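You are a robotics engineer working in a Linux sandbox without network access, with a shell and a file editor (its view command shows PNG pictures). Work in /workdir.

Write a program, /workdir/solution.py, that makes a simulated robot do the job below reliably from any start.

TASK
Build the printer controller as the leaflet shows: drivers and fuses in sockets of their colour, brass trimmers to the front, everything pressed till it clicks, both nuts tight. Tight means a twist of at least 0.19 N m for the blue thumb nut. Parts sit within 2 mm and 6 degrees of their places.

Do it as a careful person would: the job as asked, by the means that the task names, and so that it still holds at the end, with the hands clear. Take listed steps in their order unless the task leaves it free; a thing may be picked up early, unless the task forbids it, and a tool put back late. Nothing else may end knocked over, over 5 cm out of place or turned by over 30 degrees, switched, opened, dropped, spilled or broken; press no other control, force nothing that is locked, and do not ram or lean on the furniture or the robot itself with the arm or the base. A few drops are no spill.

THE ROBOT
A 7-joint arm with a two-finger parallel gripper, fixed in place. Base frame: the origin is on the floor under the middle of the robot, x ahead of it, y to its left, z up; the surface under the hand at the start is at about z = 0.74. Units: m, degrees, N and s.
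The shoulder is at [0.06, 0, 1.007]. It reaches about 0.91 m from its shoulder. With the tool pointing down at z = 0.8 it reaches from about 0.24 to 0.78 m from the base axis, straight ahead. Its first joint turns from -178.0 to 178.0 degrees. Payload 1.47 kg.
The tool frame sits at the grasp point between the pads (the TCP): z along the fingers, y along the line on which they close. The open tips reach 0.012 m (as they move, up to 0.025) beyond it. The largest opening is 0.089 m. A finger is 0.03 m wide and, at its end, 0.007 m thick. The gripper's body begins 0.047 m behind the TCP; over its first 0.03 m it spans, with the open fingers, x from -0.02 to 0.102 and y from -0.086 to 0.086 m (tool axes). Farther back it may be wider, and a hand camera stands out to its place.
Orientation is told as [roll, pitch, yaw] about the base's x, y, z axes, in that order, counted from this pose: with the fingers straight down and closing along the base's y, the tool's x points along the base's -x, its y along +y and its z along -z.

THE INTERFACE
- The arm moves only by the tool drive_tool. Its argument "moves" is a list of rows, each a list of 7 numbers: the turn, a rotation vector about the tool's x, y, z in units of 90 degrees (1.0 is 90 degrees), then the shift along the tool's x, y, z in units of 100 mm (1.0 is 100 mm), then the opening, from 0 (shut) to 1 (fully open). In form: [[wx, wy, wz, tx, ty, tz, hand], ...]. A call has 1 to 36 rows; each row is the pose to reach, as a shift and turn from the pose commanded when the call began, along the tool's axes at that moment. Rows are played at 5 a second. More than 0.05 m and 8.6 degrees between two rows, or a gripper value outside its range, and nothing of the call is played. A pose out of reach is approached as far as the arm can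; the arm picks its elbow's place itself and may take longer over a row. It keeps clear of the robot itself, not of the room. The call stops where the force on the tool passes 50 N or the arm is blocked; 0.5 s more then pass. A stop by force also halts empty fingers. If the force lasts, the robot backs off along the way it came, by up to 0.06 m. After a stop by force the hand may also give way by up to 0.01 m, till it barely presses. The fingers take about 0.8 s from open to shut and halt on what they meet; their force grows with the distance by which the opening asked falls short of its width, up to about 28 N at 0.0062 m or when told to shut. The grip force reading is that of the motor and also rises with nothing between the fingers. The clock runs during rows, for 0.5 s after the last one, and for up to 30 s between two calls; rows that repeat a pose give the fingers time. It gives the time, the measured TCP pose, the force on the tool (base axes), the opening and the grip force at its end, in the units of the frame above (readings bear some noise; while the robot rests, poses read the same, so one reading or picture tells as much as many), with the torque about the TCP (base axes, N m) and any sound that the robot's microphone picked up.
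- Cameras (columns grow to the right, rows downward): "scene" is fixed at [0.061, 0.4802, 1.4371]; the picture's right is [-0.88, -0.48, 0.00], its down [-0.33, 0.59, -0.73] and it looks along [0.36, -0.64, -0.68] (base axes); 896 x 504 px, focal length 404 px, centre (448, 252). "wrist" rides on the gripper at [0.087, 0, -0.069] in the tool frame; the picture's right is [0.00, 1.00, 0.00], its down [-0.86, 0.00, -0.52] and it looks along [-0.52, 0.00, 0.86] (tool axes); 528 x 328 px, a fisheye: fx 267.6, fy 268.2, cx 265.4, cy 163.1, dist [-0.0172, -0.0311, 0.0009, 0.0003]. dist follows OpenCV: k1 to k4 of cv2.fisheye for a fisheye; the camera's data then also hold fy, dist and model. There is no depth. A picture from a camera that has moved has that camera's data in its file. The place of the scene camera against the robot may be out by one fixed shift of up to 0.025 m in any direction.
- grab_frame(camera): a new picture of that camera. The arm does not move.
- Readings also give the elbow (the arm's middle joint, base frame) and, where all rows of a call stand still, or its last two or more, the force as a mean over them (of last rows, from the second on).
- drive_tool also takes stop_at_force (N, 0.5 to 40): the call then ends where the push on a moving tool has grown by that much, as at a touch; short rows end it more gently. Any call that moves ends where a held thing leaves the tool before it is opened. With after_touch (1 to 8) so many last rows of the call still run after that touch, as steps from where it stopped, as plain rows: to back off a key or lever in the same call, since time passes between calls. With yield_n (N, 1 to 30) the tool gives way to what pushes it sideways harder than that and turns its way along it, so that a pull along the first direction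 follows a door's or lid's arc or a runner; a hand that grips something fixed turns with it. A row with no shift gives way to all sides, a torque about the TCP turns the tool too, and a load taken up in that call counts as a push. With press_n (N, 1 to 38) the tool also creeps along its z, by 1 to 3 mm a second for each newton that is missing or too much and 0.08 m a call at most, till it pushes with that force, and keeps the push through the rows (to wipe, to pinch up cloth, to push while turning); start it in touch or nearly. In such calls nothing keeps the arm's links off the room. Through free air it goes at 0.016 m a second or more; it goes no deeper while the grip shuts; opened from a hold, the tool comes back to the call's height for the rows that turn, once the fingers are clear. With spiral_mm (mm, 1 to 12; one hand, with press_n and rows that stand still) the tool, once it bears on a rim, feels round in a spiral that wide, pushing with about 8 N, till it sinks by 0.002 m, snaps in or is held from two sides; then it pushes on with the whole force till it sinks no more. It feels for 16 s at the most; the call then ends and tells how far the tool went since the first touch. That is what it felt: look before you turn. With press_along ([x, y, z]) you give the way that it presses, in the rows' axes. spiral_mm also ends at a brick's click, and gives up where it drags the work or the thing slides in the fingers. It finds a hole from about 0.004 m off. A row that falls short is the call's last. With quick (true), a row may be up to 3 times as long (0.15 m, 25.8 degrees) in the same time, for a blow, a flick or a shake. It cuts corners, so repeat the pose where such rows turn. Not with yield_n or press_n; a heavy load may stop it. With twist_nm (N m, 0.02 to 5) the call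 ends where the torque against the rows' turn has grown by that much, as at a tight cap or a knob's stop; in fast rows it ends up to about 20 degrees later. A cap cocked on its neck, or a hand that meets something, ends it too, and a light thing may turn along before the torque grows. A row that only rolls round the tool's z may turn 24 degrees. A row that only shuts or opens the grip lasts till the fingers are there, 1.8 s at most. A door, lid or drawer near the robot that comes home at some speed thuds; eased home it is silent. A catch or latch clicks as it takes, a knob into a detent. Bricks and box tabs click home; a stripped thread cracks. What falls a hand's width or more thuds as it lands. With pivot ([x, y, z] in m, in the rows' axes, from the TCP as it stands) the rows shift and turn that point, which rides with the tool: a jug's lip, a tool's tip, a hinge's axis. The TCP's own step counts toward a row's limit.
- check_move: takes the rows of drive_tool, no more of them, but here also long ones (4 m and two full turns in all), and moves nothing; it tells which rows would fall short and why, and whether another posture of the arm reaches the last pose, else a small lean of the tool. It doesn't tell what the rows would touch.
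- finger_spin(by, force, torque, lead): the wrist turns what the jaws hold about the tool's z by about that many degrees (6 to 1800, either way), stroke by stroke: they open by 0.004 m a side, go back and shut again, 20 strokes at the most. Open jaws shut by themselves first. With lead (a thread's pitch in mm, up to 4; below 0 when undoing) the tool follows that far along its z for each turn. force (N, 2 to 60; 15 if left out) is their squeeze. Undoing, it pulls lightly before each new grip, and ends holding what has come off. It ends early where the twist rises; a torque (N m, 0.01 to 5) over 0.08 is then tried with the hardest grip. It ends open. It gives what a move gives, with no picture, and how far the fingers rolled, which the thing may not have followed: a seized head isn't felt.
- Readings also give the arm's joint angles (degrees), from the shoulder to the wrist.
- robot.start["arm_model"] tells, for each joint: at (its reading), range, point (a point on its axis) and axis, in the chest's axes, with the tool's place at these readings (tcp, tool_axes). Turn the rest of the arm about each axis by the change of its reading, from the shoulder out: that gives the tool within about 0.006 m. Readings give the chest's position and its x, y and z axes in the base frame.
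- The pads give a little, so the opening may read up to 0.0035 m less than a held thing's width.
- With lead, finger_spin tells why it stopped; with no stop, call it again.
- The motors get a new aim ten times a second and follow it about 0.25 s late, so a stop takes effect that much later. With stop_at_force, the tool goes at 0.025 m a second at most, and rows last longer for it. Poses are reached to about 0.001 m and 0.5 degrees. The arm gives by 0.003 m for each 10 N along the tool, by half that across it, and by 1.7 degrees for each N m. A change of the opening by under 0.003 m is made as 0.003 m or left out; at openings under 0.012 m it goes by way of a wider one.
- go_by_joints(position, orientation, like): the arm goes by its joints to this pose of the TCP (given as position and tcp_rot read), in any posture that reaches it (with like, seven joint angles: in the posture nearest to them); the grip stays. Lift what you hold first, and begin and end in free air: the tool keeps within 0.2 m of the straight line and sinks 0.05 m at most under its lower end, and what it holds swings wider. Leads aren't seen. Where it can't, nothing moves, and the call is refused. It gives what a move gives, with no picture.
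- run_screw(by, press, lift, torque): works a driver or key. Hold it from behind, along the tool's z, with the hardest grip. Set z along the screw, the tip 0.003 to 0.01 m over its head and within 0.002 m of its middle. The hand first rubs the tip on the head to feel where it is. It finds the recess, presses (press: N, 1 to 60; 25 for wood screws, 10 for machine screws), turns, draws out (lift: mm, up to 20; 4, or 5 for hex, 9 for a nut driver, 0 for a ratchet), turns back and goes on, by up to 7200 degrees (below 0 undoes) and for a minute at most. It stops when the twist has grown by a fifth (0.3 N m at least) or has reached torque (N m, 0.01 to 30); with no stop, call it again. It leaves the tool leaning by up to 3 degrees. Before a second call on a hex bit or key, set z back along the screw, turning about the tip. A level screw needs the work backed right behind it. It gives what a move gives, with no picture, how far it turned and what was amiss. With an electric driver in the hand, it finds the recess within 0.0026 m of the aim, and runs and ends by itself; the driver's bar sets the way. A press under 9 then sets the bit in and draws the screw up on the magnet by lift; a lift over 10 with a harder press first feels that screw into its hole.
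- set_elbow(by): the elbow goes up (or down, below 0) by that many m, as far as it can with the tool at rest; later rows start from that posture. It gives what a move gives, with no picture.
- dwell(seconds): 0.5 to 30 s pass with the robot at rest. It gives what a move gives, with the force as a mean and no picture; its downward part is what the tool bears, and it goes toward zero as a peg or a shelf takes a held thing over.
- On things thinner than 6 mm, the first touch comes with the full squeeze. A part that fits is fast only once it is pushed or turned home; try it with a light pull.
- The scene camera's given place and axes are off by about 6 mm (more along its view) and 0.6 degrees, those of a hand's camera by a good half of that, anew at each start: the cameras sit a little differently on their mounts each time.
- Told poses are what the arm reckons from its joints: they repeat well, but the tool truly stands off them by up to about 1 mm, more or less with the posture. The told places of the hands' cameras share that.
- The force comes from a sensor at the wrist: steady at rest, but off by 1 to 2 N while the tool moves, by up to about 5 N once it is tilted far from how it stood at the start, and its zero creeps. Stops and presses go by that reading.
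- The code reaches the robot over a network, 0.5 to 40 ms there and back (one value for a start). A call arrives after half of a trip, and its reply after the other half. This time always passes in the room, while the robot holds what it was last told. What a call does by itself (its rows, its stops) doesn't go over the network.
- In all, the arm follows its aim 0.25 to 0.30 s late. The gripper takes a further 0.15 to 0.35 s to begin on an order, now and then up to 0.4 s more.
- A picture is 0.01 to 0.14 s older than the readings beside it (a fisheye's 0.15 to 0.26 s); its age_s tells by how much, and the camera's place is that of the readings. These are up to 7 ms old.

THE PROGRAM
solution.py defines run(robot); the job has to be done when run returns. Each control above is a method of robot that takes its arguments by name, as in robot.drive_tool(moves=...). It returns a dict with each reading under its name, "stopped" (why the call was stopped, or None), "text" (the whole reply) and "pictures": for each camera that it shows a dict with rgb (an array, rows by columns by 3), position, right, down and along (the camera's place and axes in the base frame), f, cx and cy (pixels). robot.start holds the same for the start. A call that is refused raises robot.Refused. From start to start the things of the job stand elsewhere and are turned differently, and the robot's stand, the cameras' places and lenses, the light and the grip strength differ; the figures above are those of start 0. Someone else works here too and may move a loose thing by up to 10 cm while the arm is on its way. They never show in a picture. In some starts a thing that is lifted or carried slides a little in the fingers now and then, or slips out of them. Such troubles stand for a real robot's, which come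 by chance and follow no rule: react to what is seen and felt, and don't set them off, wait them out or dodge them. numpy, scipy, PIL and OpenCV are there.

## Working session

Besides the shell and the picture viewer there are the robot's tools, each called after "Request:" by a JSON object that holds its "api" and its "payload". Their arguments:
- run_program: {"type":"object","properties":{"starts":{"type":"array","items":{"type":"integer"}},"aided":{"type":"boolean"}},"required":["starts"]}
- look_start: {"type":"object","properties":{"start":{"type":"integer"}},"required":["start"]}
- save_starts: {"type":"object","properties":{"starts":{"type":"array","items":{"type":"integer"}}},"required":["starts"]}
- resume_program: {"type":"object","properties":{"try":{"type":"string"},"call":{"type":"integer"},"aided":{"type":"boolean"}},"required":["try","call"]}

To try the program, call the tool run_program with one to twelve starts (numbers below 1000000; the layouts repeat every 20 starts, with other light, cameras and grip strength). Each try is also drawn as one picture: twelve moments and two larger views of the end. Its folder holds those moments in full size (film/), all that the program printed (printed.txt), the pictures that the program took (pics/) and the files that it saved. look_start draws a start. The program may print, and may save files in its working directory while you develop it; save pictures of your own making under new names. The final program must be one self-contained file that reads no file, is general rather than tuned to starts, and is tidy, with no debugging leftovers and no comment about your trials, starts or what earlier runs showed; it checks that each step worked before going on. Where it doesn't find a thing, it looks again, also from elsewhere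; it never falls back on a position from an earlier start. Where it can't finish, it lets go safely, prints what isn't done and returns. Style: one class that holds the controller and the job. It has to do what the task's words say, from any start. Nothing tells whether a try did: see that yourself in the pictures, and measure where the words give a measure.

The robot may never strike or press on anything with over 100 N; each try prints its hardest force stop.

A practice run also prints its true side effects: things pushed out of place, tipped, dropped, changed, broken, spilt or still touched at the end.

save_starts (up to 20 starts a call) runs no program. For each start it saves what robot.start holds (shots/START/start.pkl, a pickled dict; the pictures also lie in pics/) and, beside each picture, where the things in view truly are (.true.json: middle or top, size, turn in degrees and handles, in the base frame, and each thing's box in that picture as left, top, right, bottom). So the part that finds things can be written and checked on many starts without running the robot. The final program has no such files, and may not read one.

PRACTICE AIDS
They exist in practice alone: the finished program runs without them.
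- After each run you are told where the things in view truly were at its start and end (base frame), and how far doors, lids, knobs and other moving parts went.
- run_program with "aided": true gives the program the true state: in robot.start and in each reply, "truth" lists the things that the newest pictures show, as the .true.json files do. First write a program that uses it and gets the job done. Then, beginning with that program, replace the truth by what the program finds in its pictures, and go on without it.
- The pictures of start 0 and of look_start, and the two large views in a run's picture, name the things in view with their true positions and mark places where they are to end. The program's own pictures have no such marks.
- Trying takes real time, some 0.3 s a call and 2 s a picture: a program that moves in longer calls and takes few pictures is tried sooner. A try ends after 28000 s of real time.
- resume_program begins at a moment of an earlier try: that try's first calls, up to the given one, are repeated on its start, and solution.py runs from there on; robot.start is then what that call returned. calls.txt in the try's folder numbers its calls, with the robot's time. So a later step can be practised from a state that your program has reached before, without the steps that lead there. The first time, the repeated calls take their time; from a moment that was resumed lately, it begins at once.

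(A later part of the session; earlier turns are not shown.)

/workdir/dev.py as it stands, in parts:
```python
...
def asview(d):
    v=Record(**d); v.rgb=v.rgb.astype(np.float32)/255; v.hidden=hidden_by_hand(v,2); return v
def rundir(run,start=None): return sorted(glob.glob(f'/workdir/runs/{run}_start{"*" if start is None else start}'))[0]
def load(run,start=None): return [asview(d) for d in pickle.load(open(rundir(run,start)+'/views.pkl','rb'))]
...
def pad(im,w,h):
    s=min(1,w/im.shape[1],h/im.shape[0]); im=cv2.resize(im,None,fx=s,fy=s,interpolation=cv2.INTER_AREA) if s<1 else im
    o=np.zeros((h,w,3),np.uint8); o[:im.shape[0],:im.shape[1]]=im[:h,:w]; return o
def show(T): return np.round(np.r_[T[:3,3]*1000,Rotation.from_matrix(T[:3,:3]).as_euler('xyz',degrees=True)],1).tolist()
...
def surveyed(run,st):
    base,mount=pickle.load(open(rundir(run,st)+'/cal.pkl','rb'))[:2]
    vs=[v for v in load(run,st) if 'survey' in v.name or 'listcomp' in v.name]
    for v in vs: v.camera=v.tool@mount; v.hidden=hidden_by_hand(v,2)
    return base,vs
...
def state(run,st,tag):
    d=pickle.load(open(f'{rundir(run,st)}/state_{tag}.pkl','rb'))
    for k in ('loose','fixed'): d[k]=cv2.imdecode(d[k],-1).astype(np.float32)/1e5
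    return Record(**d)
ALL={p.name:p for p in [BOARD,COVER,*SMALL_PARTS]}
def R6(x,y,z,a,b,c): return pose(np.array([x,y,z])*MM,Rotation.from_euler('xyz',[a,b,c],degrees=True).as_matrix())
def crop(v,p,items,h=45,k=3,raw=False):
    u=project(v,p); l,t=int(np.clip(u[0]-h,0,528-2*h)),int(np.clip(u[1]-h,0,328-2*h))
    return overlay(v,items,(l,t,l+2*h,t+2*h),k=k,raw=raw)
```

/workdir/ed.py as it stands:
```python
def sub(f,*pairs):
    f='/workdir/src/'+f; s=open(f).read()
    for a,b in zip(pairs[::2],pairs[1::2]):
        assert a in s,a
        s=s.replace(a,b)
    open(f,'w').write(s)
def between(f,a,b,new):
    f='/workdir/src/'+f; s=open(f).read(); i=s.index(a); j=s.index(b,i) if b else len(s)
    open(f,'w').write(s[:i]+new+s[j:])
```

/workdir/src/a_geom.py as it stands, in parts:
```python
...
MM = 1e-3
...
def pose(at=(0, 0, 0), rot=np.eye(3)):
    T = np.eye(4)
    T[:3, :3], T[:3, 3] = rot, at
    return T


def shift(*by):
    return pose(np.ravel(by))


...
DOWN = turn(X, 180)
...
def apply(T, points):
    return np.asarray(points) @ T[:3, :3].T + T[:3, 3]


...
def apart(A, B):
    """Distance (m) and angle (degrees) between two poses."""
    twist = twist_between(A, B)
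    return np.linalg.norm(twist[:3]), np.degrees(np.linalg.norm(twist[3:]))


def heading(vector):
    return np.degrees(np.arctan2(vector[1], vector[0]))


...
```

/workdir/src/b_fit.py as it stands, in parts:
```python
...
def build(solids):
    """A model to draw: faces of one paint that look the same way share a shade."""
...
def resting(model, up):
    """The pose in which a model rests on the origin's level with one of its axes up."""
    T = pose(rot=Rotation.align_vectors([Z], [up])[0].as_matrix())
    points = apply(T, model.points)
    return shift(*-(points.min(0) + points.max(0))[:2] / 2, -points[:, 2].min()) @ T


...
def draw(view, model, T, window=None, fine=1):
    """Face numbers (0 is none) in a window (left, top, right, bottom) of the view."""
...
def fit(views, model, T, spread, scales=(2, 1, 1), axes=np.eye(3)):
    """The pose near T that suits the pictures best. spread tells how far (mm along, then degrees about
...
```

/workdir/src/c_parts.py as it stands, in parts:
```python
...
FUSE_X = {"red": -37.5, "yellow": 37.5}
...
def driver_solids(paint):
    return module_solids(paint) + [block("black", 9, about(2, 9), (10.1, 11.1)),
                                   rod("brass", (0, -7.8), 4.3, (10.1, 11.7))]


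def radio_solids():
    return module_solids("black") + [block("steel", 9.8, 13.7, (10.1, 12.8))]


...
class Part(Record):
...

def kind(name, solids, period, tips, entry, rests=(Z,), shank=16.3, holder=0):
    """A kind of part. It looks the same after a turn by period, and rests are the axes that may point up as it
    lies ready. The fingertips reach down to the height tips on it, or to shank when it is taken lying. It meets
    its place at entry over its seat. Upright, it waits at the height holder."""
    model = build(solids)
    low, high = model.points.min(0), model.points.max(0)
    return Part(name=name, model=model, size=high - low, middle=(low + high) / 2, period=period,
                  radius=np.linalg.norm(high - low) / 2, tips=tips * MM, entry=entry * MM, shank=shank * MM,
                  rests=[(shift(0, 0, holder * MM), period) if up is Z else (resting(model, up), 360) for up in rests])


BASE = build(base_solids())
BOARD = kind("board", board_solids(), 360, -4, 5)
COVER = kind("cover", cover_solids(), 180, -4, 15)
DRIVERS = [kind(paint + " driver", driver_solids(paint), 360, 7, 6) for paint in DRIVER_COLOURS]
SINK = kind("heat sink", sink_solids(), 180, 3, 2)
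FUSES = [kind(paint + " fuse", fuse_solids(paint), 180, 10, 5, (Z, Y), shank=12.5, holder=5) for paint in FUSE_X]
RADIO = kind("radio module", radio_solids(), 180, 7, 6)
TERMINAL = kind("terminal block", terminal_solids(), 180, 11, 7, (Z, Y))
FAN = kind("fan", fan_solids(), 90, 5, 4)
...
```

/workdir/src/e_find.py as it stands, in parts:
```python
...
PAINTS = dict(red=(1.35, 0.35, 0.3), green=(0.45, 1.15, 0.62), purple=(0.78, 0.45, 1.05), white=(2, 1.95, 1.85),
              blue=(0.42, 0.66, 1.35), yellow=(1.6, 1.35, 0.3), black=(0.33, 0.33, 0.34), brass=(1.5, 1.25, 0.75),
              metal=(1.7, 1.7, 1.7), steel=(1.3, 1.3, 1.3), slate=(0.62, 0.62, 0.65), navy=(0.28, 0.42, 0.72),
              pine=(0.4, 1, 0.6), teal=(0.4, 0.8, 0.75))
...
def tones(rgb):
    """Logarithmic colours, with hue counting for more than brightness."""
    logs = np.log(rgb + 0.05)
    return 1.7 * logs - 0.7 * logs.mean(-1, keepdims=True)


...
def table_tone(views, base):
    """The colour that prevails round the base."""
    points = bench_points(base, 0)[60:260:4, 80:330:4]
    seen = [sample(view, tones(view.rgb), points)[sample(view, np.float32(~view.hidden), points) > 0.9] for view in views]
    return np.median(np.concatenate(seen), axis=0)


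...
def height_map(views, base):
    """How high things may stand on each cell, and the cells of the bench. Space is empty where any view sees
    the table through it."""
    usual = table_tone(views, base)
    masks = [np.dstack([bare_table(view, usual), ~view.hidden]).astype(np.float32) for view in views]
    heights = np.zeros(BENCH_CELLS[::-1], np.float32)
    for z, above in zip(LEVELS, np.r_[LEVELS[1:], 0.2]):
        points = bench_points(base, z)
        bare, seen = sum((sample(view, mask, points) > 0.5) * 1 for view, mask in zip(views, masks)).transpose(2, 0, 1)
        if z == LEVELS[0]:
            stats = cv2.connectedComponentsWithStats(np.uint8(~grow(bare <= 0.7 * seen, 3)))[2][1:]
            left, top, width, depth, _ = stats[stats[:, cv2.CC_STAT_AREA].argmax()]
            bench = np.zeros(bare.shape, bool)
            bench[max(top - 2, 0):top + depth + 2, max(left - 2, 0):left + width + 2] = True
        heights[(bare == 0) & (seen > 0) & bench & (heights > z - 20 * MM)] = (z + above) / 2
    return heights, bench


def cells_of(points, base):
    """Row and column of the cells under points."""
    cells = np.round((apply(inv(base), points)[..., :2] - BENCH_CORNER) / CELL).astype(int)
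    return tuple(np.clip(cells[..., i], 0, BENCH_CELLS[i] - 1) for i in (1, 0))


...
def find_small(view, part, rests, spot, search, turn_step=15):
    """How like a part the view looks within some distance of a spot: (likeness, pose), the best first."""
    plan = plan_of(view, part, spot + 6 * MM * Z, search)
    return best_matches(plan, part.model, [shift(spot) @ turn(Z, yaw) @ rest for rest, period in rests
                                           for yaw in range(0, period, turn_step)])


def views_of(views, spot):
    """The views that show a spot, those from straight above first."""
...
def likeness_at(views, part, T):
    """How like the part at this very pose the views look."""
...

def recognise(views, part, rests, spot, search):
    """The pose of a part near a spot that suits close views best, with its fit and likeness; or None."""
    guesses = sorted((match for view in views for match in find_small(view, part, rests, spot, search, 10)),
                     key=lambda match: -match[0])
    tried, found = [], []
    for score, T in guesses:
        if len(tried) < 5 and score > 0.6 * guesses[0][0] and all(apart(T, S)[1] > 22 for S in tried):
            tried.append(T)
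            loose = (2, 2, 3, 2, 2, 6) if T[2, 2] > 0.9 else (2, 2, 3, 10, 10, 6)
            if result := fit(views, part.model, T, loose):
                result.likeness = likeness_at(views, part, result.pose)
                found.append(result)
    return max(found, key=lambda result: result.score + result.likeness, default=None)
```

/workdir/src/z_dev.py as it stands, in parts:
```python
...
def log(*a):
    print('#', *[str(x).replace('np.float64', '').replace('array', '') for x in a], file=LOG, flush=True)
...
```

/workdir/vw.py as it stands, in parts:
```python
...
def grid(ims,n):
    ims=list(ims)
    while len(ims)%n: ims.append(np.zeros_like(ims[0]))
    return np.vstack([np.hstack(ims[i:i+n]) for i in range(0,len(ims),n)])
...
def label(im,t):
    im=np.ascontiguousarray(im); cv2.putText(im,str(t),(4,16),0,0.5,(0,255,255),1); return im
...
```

View /workdir/v/a.png

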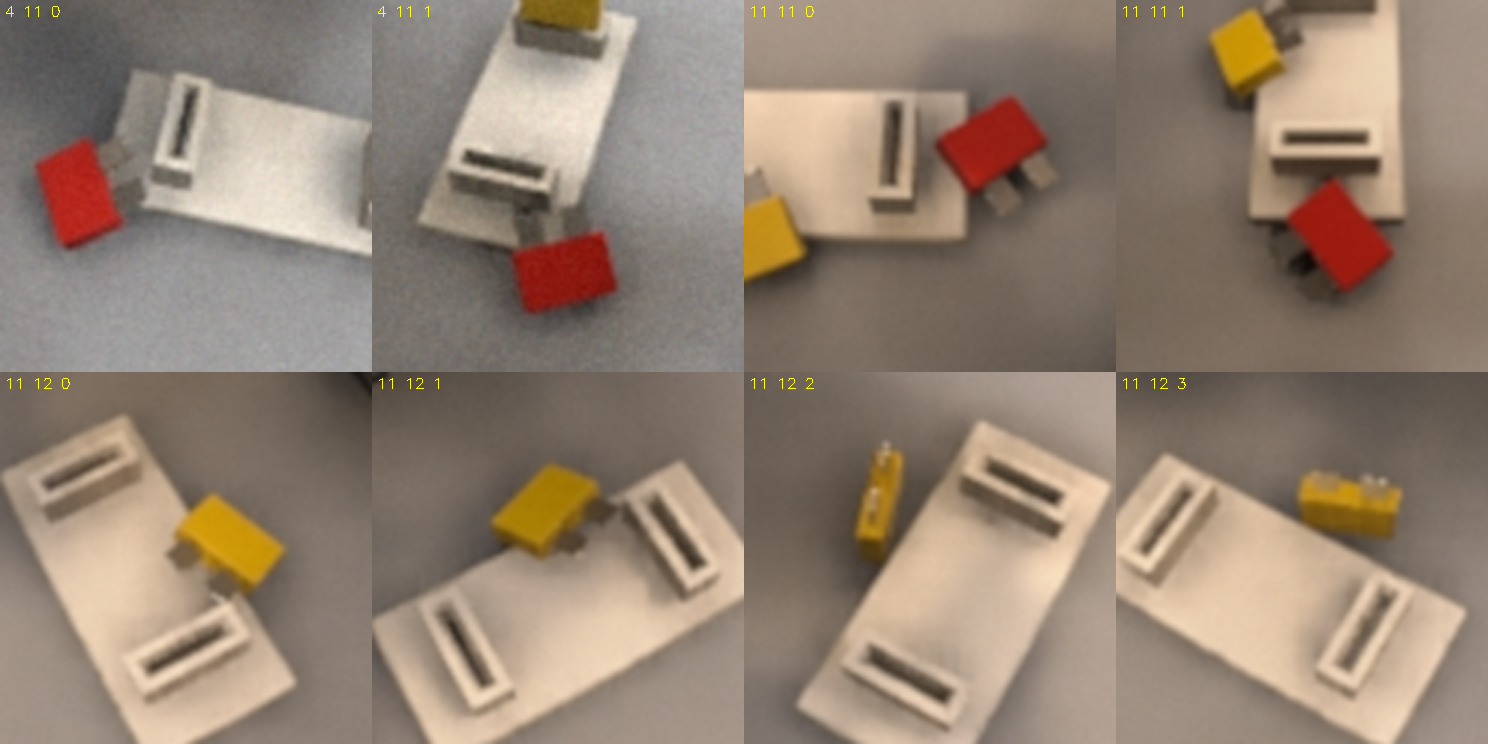

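```bash
cd /workdir; cat > t.py <<'E'
from dev import *
s=state('019',4,10); base=s.base
vs=[asview(d) for d in pickle.load(open(rundir('019',4)+'/'+s.survey_file,'rb'))]
h,bench=height_map(vs,base)
im=cv2.applyColorMap(np.uint8(np.clip(np.sqrt(h/0.13),0,1)*255),cv2.COLORMAP_TURBO); im=cv2.resize(im,None,fx=2,fy=2,interpolation=0)
for sp in s.spots:
    r,c=cells_of(sp.at,base); cv2.circle(im,(int(c*2),int(r*2)),3,(255,255,255),-1)
p=np.array([.430,.455,.74]); r,c=cells_of(p,base); cv2.circle(im,(int(c*2),int(r*2)),9,(0,0,255),1)
print(s.survey_file,len(s.spots),sorted((round(np.linalg.norm(sp.at-p)*1000),sp.matches.get('heat sink',[None])[0]) for sp in s.spots)[:4])
print([round(find_small(v,SINK,SINK.rests,p,8*MM,30)[0][0],2) for v in views_of(vs,p)])
cr=[crop(v,p,[],h=37,k=3) for v in views_of(vs,p)[:6]]
cv2.imwrite('v/a.png',np.hstack([im[::-1],pad(grid(cr,2),444,680)]))
E
python3 t.py
```

```text
survey_2.pkl 81 [(104, np.float64(0.3640493467450142)), (141, np.float64(0.41558679938316345)), (144, np.float64(0.41280439496040344)), (145, np.float64(0.3939116299152374))]
[0.67, 0.73, 0.81, 0.84, 0.85, 0.84, 0.89, 0.66, 0.81]
```

View /workdir/v/a.png

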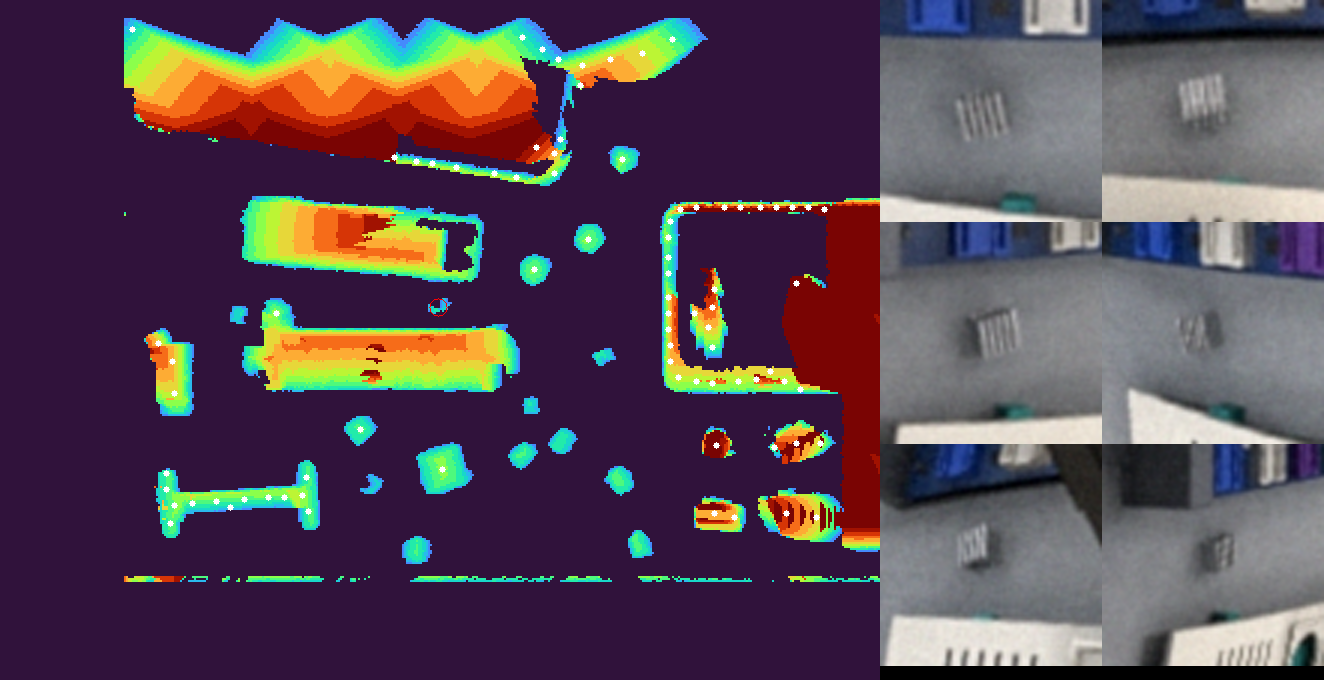

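```bash
cd /workdir; cat > t.py <<'E'
from dev import *
import dev
src=open('src/e_find.py').read()
sets=[]
for run,st in (('019',4),('019',6),('019',11),('013',0)):
    s=state(run,st,1)
    for f in sorted(glob.glob(rundir(run,st)+'/survey_*.pkl'))[:2]:
        sets.append((st,s.base,[asview(d) for d in pickle.load(open(f,'rb'))],f[-13:]))
for st in (3,13,17):
    b,vs=surveyed('011',st); sets.append((st,b,vs,''))
ims=[]
for st,base,vs,f in sets:
    row=[]
    for rule in ('(bare == 0)','(bare < np.maximum(0.2 * seen, 1))'):
        exec(src.replace('(bare == 0)',rule),dev.__dict__)
        h,bench=dev.height_map(vs,base)
        im=cv2.applyColorMap(np.uint8(np.clip(np.sqrt(h/0.13),0,1)*255),cv2.COLORMAP_TURBO)
        row.append(label(im[::-1][10:300,50:],f'{st} {f}'))
    ims+=row
cv2.imwrite('v/a.png',grid(ims[:16],4))
E
python3 t.py
```

```text
(no output)
```

View /workdir/v/a.png

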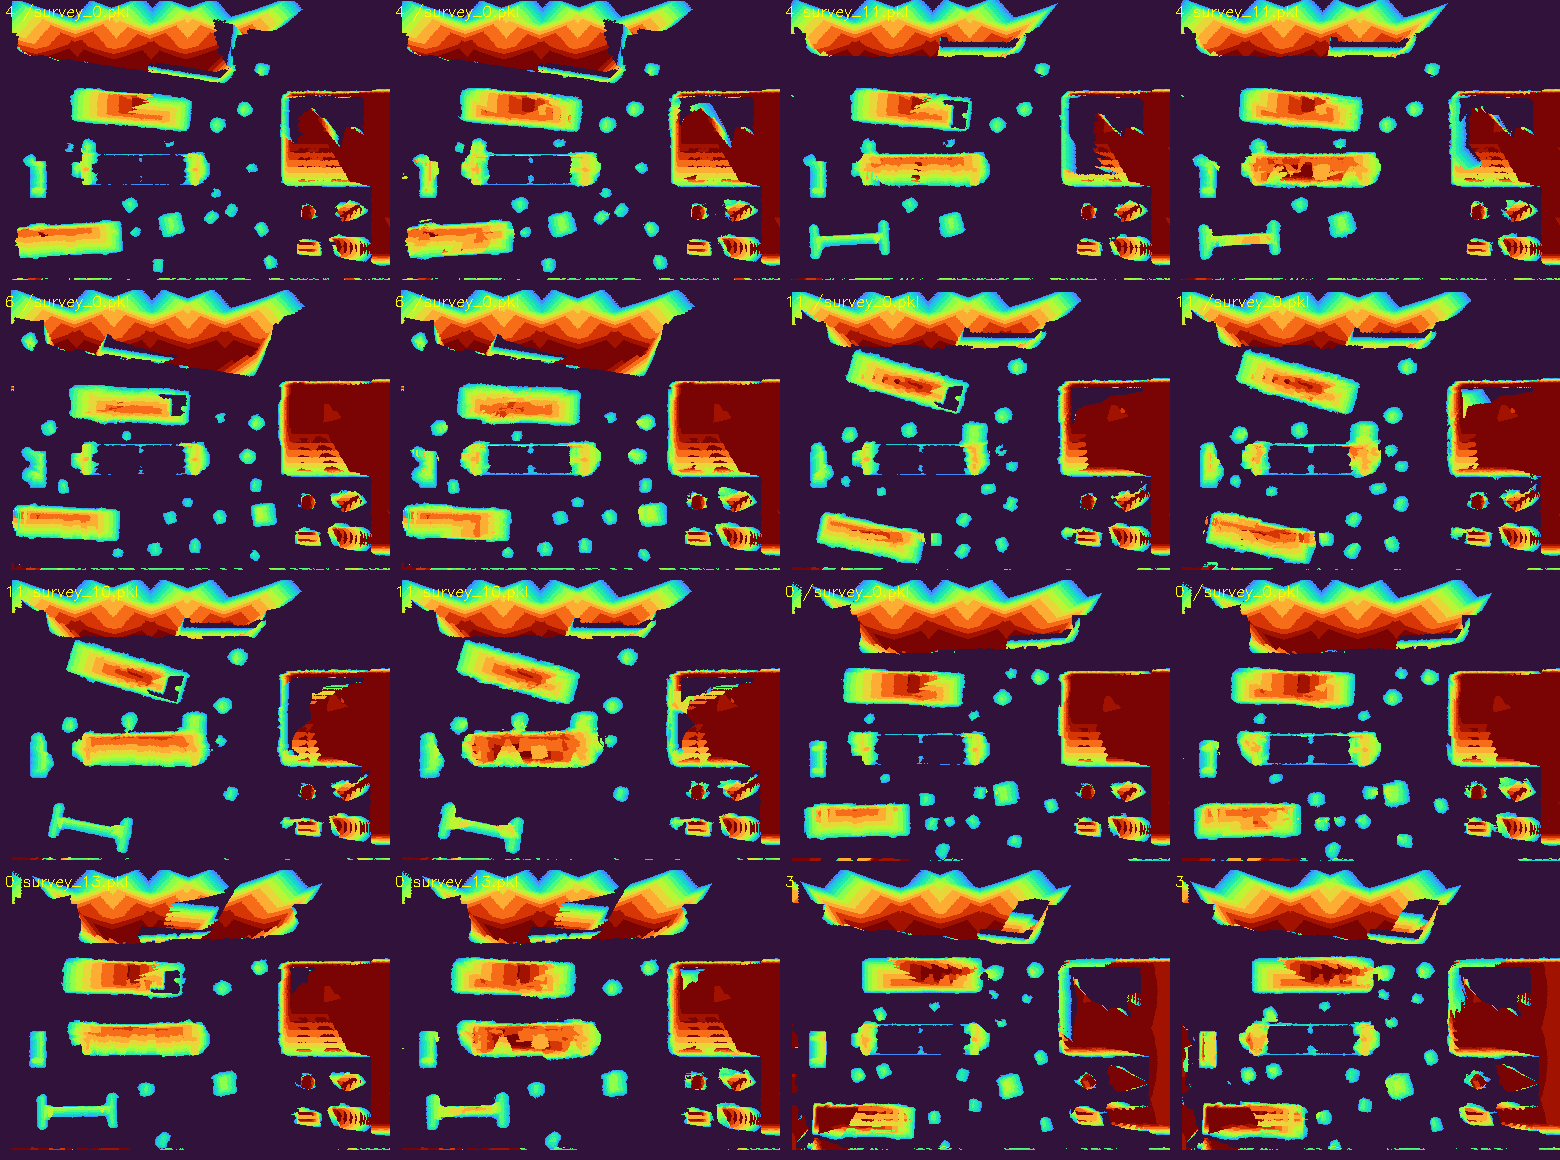

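```bash
cd /workdir; cat > t.py <<'E'
from ed import *
sub('e_find.py','heights[(bare == 0) & (seen > 0)','heights[(bare < np.maximum(seen / 5, 1)) & (seen > 0)',
'''Space is empty where any view sees
    the table through it.''','''Space is empty where a fifth of
    the views see the table through it.''')
sub('c_parts.py','DRIVERS = [kind(paint + " driver", driver_solids(paint), 360, 7, 6)','DRIVERS = [kind(paint + " driver", driver_solids(paint), 360, 5.6, 6)',
'radio_solids(), 180, 7, 6)','radio_solids(), 180, 5.6, 6)')
between('c_parts.py','def kind(','BASE = build','''def kind(name, solids, period, tips, entry, rests=(Z,), falls=(-Z, X, Y), shank=16.3, holder=0):
    """A kind of part. It looks the same after a turn by period. rests are the axes that may point up as it lies
    ready, falls those that may after a mishap. The fingertips reach down to the height tips on it, or to shank
    when it is taken lying. It meets its place at entry over its seat. Upright, it waits at the height holder."""
    model = build(solids)
    low, high = model.points.min(0), model.points.max(0)

    def lying(ups):
        return [(shift(0, 0, holder * MM), period) if up is Z else (resting(model, up), period if up[2] == -1 else 360)
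                for up in ups]

    return Part(name=name, model=model, paint=solids[0].paint, size=high - low, middle=(low + high) / 2,
                radius=np.linalg.norm(high - low) / 2, period=period, rests=lying(rests), falls=lying(falls),
                tips=tips * MM, entry=entry * MM, shank=shank * MM)


''')
sub('c_parts.py','180, 10, 5, (Z, Y), shank=12.5, holder=5) for paint in FUSE_X]','180, 10, 5, (Z, Y), (Y + 0.4 * Z, Y - 0.4 * Z, -Z, X), 12.5, 5)\n         for paint in FUSE_X]',
'180, 11, 7, (Z, Y))','180, 11, 7, (Z, Y), (-Z, X))','360, 5.6, 6)','360, 5.6, 6, falls=(-Z, X, Y, -Y))')
sub('b_fit.py','T = pose(rot=Rotation.align_vectors([Z], [up])[0].as_matrix())','T = DOWN if up[2] == -1 else pose(rot=Rotation.align_vectors([Z], [up])[0].as_matrix())')
between('e_find.py','def recognise(',None,'''def recognise(views, part, rests, spot, search):
    """The pose of a part near a spot that suits close views best, with its merit (2 at best); or None."""
    guesses = sorted((match for view in views for match in find_small(view, part, rests, spot, search, 10)),
                     key=lambda match: -match[0])
    tried, found = [], []
    for score, T in guesses:
        if len(tried) < 4 + len(rests) and score > 0.6 * guesses[0][0] and all(apart(T, S)[1] > 20 for S in tried):
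            tried.append(T)
            loose = (2, 2, 3, 2, 2, 6) if T[2, 2] > 0.9 else (2, 2, 3, 10, 10, 6)
            if result := fit(views, part.model, T, loose):
                result.likeness = likeness_at(views, part, result.pose)
                result.merit = result.score + result.likeness
                found.append(result)
    return max(found, key=lambda result: result.merit, default=None)


def tint(views, part, T, usual):
    """How the part's main paint differs from the table in red and in blue, against green."""
    own = [shade for (paint, _), shade in part.model.shades.items() if paint == part.paint]
    pixels = np.concatenate([tones(view.rgb)[np.isin(part.model.shade[draw(view, part.model, T)], own) & ~view.hidden]
                             for view in views])
    red, green, blue = np.median(pixels, axis=0) - usual
    return np.array([red - green, blue - green])
''')
E
python3 t.py; cat > t.py <<'E'
from dev import *
for run,st in (('013',0),('019',4),('019',11),('019',6)):
    s=state(run,st,1); sv=[asview(d) for d in pickle.load(open(rundir(run,st)+'/'+s.survey_file,'rb'))]; usual=table_tone(sv,s.base)
    vs=[v for v in load(run,st) if 'close_views<inspect' in v.name]
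    ins=[l for l in open(rundir(run,st)+'/log.txt') if l.startswith('# inspect')]
    seen=set()
    for k,l in enumerate(ins):
        name=l[10:l.index(' (')]; part=ALL[name]
        if part.tips<0 or 'sink' in name or 'termin' in name: continue
        r=eval(l[l.index(' ('):]); p=np.array(r[0][:3])*MM; p[2]=.74
        if r[1]+r[2]<0.85 or (name,*np.round(p/.006)) in seen: continue
        seen.add((name,*np.round(p/.006)))
        T=R6(*r[0]); p=apply(T,part.middle); p[2]=.74
        pair=vs[2*k:2*k+2]; t=time.time()
        res=recognise(pair,part,part.rests+(part.falls if 'fuse' in name else []),p,15*MM)
        c=tint(pair,part,res.pose,usual)
        print(st,k,name,r[0],round(r[1]+r[2],2),'->',show(res.pose) if 'fuse' in name else '',round(res.score,2),round(res.likeness,2),'tint',c,round(heading(c)),round(time.time()-t,1))
print({k:np.round(tones(np.array(v)*.45)[[0,2]]-tones(np.array(v)*.45)[1],2) for k,v in PAINTS.items()})
E
python3 t.py
```

```text
0 1 red driver [310.8, -287.0, 741.0, -0.4, 0.2, -69.6] 1.73 ->  0.81 0.92 tint [ 1.37 -0.18] -8 0.7
0 5 red driver [385.9, -225.7, 740.0, -0.7, 0.7, -58.1] 1.71 ->  0.82 0.89 tint [ 1.39 -0.25] -10 0.7
0 6 green driver [273.4, -48.5, 740.3, -0.5, 0.5, -100.3] 1.69 ->  0.83 0.86 tint [-0.74 -0.82] -132 0.7
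0 7 purple driver [238.8, -215.2, 740.2, 0.0, 0.5, 168.5] 1.65 ->  0.74 0.91 tint [0.58 0.8 ] 54 0.7
0 8 white driver [336.6, -143.0, 740.3, 1.5, 2.2, -99.1] 1.81 ->  0.89 0.92 tint [ 0.13 -0.19] -56 0.7
0 9 blue driver [279.0, -130.2, 740.3, -0.6, -0.5, -49.1] 1.66 ->  0.79 0.87 tint [-0.19  0.7 ] 105 0.7
0 16 red fuse [425.5, 180.1, 745.3, -0.9, 0.4, 90.6] 1.36 -> [425.6, 179.9, 745.5, -1.2, 0.9, 90.9] 0.55 0.82 tint [ 1.13 -0.14] -7 2.0
0 17 yellow fuse [380.8, 177.0, 740.6, 0.5, 1.5, 90.3] 1.04 -> [381.3, 180.1, 745.8, -0.8, 0.1, 90.5] 0.53 0.87 tint [ 0.33 -1.41] -77 2.0
0 18 yellow fuse [298.6, 160.2, 744.9, 73.5, -2.5, -178.5] 1.04 -> [299.3, 160.2, 744.8, 73.7, 0.4, -177.0] 0.37 0.67 tint [ 0.99 -1.02] -46 2.2
0 19 yellow fuse [298.8, 184.4, 744.0, 71.2, -1.4, 0.9] 1.04 -> [298.8, 184.4, 744.0, 71.0, -0.9, 0.9] 0.39 0.65 tint [ 1.01 -1.01] -45 2.4
0 21 yellow fuse [381.0, 182.6, 740.3, -0.2, -0.5, 90.6] 0.99 -> [381.5, 180.0, 745.2, -1.4, 0.3, 90.7] 0.5 0.82 tint [ 0.36 -1.3 ] -75 2.0
0 23 radio module [220.8, -69.6, 740.0, 1.1, -0.4, 70.3] 1.69 ->  0.85 0.83 tint [ 0.12 -0.17] -56 0.6
0 24 radio module [448.0, -218.7, 740.2, 0.5, 0.3, 60.4] 1.72 ->  0.89 0.84 tint [ 0.04 -0.16] -76 0.6
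4 1 red driver [438.2, 202.8, 739.1, -0.4, 1.3, -17.5] 1.67 ->  0.78 0.9 tint [ 1.25 -0.16] -7 0.8
4 3 red driver [328.4, 249.8, 740.2, 0.4, -0.2, -45.3] 1.65 ->  0.79 0.86 tint [ 1.29 -0.28] -12 0.8
4 4 green driver [384.0, 290.7, 740.3, 0.6, 0.4, 87.7] 1.65 ->  0.84 0.81 tint [-0.63 -0.82] -127 0.6
4 5 purple driver [403.5, 144.2, 740.1, -1.0, 0.3, -30.4] 1.61 ->  0.78 0.83 tint [0.5  0.75] 56 0.7
4 6 white driver [422.8, 272.7, 739.9, 1.7, 3.0, -77.3] 1.81 ->  0.88 0.93 tint [ 0.09 -0.15] -59 0.7
4 7 blue driver [241.6, 298.4, 740.4, 0.1, 0.1, -48.2] 1.61 ->  0.75 0.86 tint [-0.2   0.69] 106 0.7
4 31 red fuse [211.7, 641.0, 739.9, 68.2, 2.3, -15.0] 1.6 -> [211.6, 641.1, 739.9, 68.4, 2.3, -14.8] 0.67 0.94 tint [ 1.98 -0.34] -10 2.3
4 32 red fuse [448.9, 271.2, 742.2, 87.5, 0.7, 91.0] 1.75 -> [448.9, 271.2, 742.3, 87.6, 1.0, 91.1] 0.85 0.91 tint [ 1.45 -0.08] -3 2.1
4 33 red fuse [442.1, 216.8, 741.9, 88.0, 0.6, -134.7] 1.79 -> [442.1, 216.8, 742.1, 88.9, 0.7, -134.7] 0.82 0.97 tint [ 1.91 -0.19] -6 2.5
4 36 red fuse [458.3, 128.8, 743.2, 77.6, -7.5, 54.2] 0.86 -> [459.2, 128.3, 740.5, 62.7, -11.2, 56.5] 0.25 0.64 tint [ 1.34 -0.11] -5 1.8
4 45 red fuse [104.9, 531.3, 749.0, 104.9, -7.8, 45.2] 0.86 -> [106.6, 528.4, 741.2, 58.9, 3.2, 49.5] 0.4 0.49 tint [ 0.94 -0.86] -42 2.3
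4 46 red fuse [228.5, 422.2, 745.5, 72.0, -0.1, -131.3] 1.02 -> [228.5, 422.3, 745.5, 71.7, -0.4, -131.3] 0.42 0.6 tint [ 1.06 -1.11] -46 2.8
4 47 red fuse [231.2, 421.5, 741.7, 73.9, 1.5, -130.2] 0.95 -> [228.0, 422.1, 746.2, 71.1, -2.6, -132.1] 0.43 0.58 tint [ 1.06 -1.1 ] -46 2.8
4 51 red fuse [459.5, 128.8, 742.8, 82.2, -3.4, 47.2] 0.94 -> [460.8, 128.8, 740.4, 70.3, 3.9, 40.5] 0.29 0.67 tint [ 1.42 -0.1 ] -4 2.0
4 53 red fuse [107.7, 532.7, 744.5, 72.9, -10.5, 42.6] 0.92 -> [106.9, 529.1, 740.9, 60.6, -0.1, 48.7] 0.4 0.52 tint [ 0.95 -0.87] -42 2.4
4 54 red fuse [212.5, 440.5, 744.6, 73.7, -12.2, 40.6] 0.91 -> [210.9, 438.0, 745.2, 72.4, -1.0, 47.2] 0.4 0.63 tint [ 0.98 -0.95] -44 2.4
11 1 red driver [351.7, -109.7, 740.6, -0.4, 1.5, -122.3] 1.72 ->  0.84 0.88 tint [ 1.22 -0.32] -15 0.8
11 2 red driver [358.0, -113.9, 740.1, -0.2, -2.0, -121.3] 1.73 ->  0.86 0.87 tint [ 1.29 -0.28] -12 0.9
11 3 green driver [312.3, -54.6, 740.2, 0.3, 0.3, -90.1] 1.65 ->  0.79 0.86 tint [-0.73 -0.86] -131 0.8
11 4 purple driver [302.1, -185.9, 740.2, 0.2, -0.7, -70.1] 1.6 ->  0.75 0.86 tint [0.5 0.7] 54 0.8
11 5 white driver [414.0, -158.7, 740.0, -0.6, -1.0, 5.7] 1.78 ->  0.9 0.88 tint [ 0.07 -0.12] -59 0.8
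11 6 blue driver [288.9, -107.0, 740.6, 0.1, -0.0, -121.6] 1.65 ->  0.79 0.87 tint [-0.21  0.69] 107 0.8
11 15 red fuse [500.1, 173.2, 742.2, 77.4, -13.2, -139.5] 1.34 -> [500.1, 173.1, 742.2, 77.5, -13.4, -139.6] 0.46 0.88 tint [ 2.13 -0.36] -10 2.8
11 16 red fuse [503.8, 171.3, 742.6, 80.1, -6.4, -143.1] 1.36 -> [503.8, 171.3, 742.6, 80.4, -6.4, -143.1] 0.47 0.89 tint [ 2.17 -0.35] -9 2.7
11 17 red fuse [505.4, 168.7, 741.6, 77.8, -0.8, -142.2] 1.36 -> [505.3, 168.8, 741.3, 76.3, -0.6, -142.8] 0.45 0.91 tint [ 2.17 -0.35] -9 2.8
11 18 red fuse [520.2, 155.8, 743.3, 88.7, 0.4, -140.8] 1.8 -> [520.3, 155.9, 743.7, 89.6, 1.0, -140.4] 0.85 0.95 tint [ 2.17 -0.35] -9 2.3
11 19 red fuse [389.8, 27.9, 742.5, 88.7, 0.2, -15.7] 1.83 -> [389.8, 28.0, 742.6, 89.2, 0.1, -15.7] 0.9 0.93 tint [ 1.53 -0.13] -5 2.6
11 20 yellow fuse [441.5, 172.5, 749.7, 109.0, -9.1, 22.6] 1.37 -> [441.5, 172.5, 749.9, 109.8, -9.2, 22.5] 0.56 0.82 tint [ 0.33 -2.72] -83 2.5
11 21 yellow fuse [448.7, 144.7, 745.6, 87.1, 0.1, -179.6] 0.9 -> [446.4, 157.7, 759.3, 178.2, 2.5, 19.0] 0.5 0.87 tint [ 0.34 -1.65] -78 2.2
11 22 yellow fuse [274.8, 0.5, 742.0, 72.9, -7.6, 165.2] 1.28 -> [276.0, 1.4, 744.2, 71.2, 0.0, 168.2] 0.58 0.76 tint [ 1.06 -1.35] -52 2.2
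11 24 yellow fuse [276.0, 3.4, 742.4, 62.6, -1.6, 167.9] 1.19 -> [276.6, 2.1, 746.3, 72.4, 1.9, 169.0] 0.5 0.7 tint [ 1.1  -0.95] -41 2.3
6 1 red driver [418.0, 229.3, 740.0, -0.1, 1.0, -16.5] 1.71 ->  0.81 0.9 tint [ 1.5  -0.24] -9 0.8
{'red': array([ 1.96, -0.2 ]), 'green': array([-1.38, -0.93]), 'purple': array([0.79, 1.24]), 'white': array([ 0.04, -0.08]), 'blue': array([-0.63,  1.09]), 'yellow': array([ 0.27, -2.16]), 'black': array([0.  , 0.04]), 'brass': array([ 0.29, -0.78]), 'metal': array([0., 0.]), 'steel': array([0., 0.]), 'slate': array([0.  , 0.07]), 'navy': array([-0.52,  0.76]), 'pine': array([-1.32, -0.76]), 'teal': array([-0.98, -0.1 ])}
```

```bash
cd /workdir; cat > t.py <<'E'
from dev import *
ims=[]
for run,st,k,name,p in (('019',4,31,'red fuse',(207,628,740)),('019',11,15,'red fuse',(495,181,740)),('019',11,20,'yellow fuse',(446,164,740))):
    vs=[v for v in load(run,st) if 'close_views<inspect' in v.name][2*k:2*k+2]; part=ALL[name]; p=np.array(p)*MM
    out=[]
    for rest in part.rests[1:]+part.falls[:2]:
        g=sorted((m for v in vs for m in find_small(v,part,[rest],p,15*MM,10)),key=lambda m:-m[0])
        for sc,T in (g[0],next(m for m in g if apart(m[1],g[0][1])[1]>150)):
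            r=fit(vs,part.model,T,(2,2,3,10,10,6)); lk=likeness_at(vs,part,r.pose)
            print(st,round(sc,2),show(T),'->',show(r.pose),round(r.score,2),round(lk,2),'low',round(apply(r.pose,part.model.points)[:,2].min()*1000,1)); out.append((r.score+lk,r.pose))
    out.sort(key=lambda o:-o[0])
    alt=next(o for o in out if apart(o[1],out[0][1])[1]>120)
    for o in (out[0],alt):
        for v in vs: ims.append(crop(v,p+.005*Z,[(part.model,o[1])],h=40,k=4))
cv2.imwrite('v/a.png',grid(ims,4))
E
python3 t.py
```

```text
4 0.93 [212.2, 642.1, 742.5, 90.0, 0.0, -10.0] -> [211.6, 641.1, 739.9, 68.4, 2.3, -14.5] 0.67 0.94 low 739.3
4 0.92 [207.7, 616.3, 742.5, 90.0, 0.0, 170.0] -> [205.8, 617.3, 748.6, 107.9, -3.1, 165.5] 0.52 0.93 low 739.9
4 0.93 [211.0, 641.8, 740.4, 68.2, 0.0, -10.0] -> [211.5, 640.8, 739.4, 65.8, 2.4, -14.7] 0.67 0.94 low 738.8
4 0.9 [204.4, 617.6, 740.4, 68.2, 0.0, 160.0] -> [205.2, 617.3, 742.3, 76.6, -2.6, 164.3] 0.39 0.91 low 741.0
4 0.92 [207.2, 617.2, 749.4, 111.8, 0.0, 170.0] -> [205.9, 617.6, 749.6, 112.0, -2.7, 165.4] 0.53 0.93 low 739.7
4 0.88 [211.6, 641.8, 749.4, 111.8, 0.0, -10.0] -> [211.6, 641.5, 740.8, 72.7, 2.4, -14.2] 0.66 0.94 low 740.1
11 0.9 [486.2, 195.6, 742.5, 90.0, 0.0, 30.0] -> [484.6, 193.4, 746.9, 99.5, 13.5, 39.9] 0.32 0.89 low 739.3
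11 0.9 [501.1, 173.7, 742.5, 90.0, 0.0, -140.0] -> [500.1, 173.1, 742.2, 77.0, -13.3, -139.5] 0.46 0.88 low 739.2
11 0.9 [500.3, 173.9, 740.4, 68.2, 0.0, -140.0] -> [499.8, 173.4, 741.5, 73.8, -12.0, -139.6] 0.45 0.88 low 739.1
11 0.88 [486.3, 194.2, 740.4, 68.2, 0.0, 30.0] -> [485.0, 194.0, 740.1, 72.8, -3.3, 33.9] 0.33 0.87 low 739.2
11 0.9 [486.3, 194.2, 749.4, 111.8, 0.0, 30.0] -> [485.4, 193.4, 750.0, 112.4, 12.7, 40.1] 0.3 0.88 low 738.6
11 0.83 [499.0, 172.4, 749.4, 111.8, 0.0, -150.0] -> [499.5, 172.2, 744.0, 87.1, 0.7, -144.4] 0.41 0.87 low 741.7
11 0.85 [452.8, 148.0, 742.5, 90.0, 0.0, -160.0] -> [452.4, 150.2, 742.4, 75.5, 10.0, -156.2] 0.52 0.83 low 740.1
11 0.82 [443.9, 172.9, 742.5, 90.0, 0.0, 20.0] -> [441.5, 172.5, 749.8, 109.0, -9.0, 22.6] 0.55 0.82 low 739.8
11 0.84 [451.5, 149.4, 740.4, 68.2, 0.0, -160.0] -> [452.3, 150.3, 742.2, 74.7, 9.8, -156.3] 0.52 0.84 low 740.0
11 0.82 [442.8, 172.1, 740.4, 68.2, 0.0, 20.0] -> [441.4, 172.6, 749.5, 108.3, -9.4, 22.8] 0.53 0.82 low 739.8
11 0.86 [452.1, 149.4, 749.4, 111.8, -0.0, -160.0] -> [452.3, 150.2, 742.7, 76.8, 10.0, -156.1] 0.52 0.83 low 740.2
11 0.82 [443.4, 172.7, 749.4, 111.8, 0.0, 20.0] -> [441.5, 172.5, 750.0, 109.8, -9.1, 22.5] 0.56 0.82 low 739.8
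```

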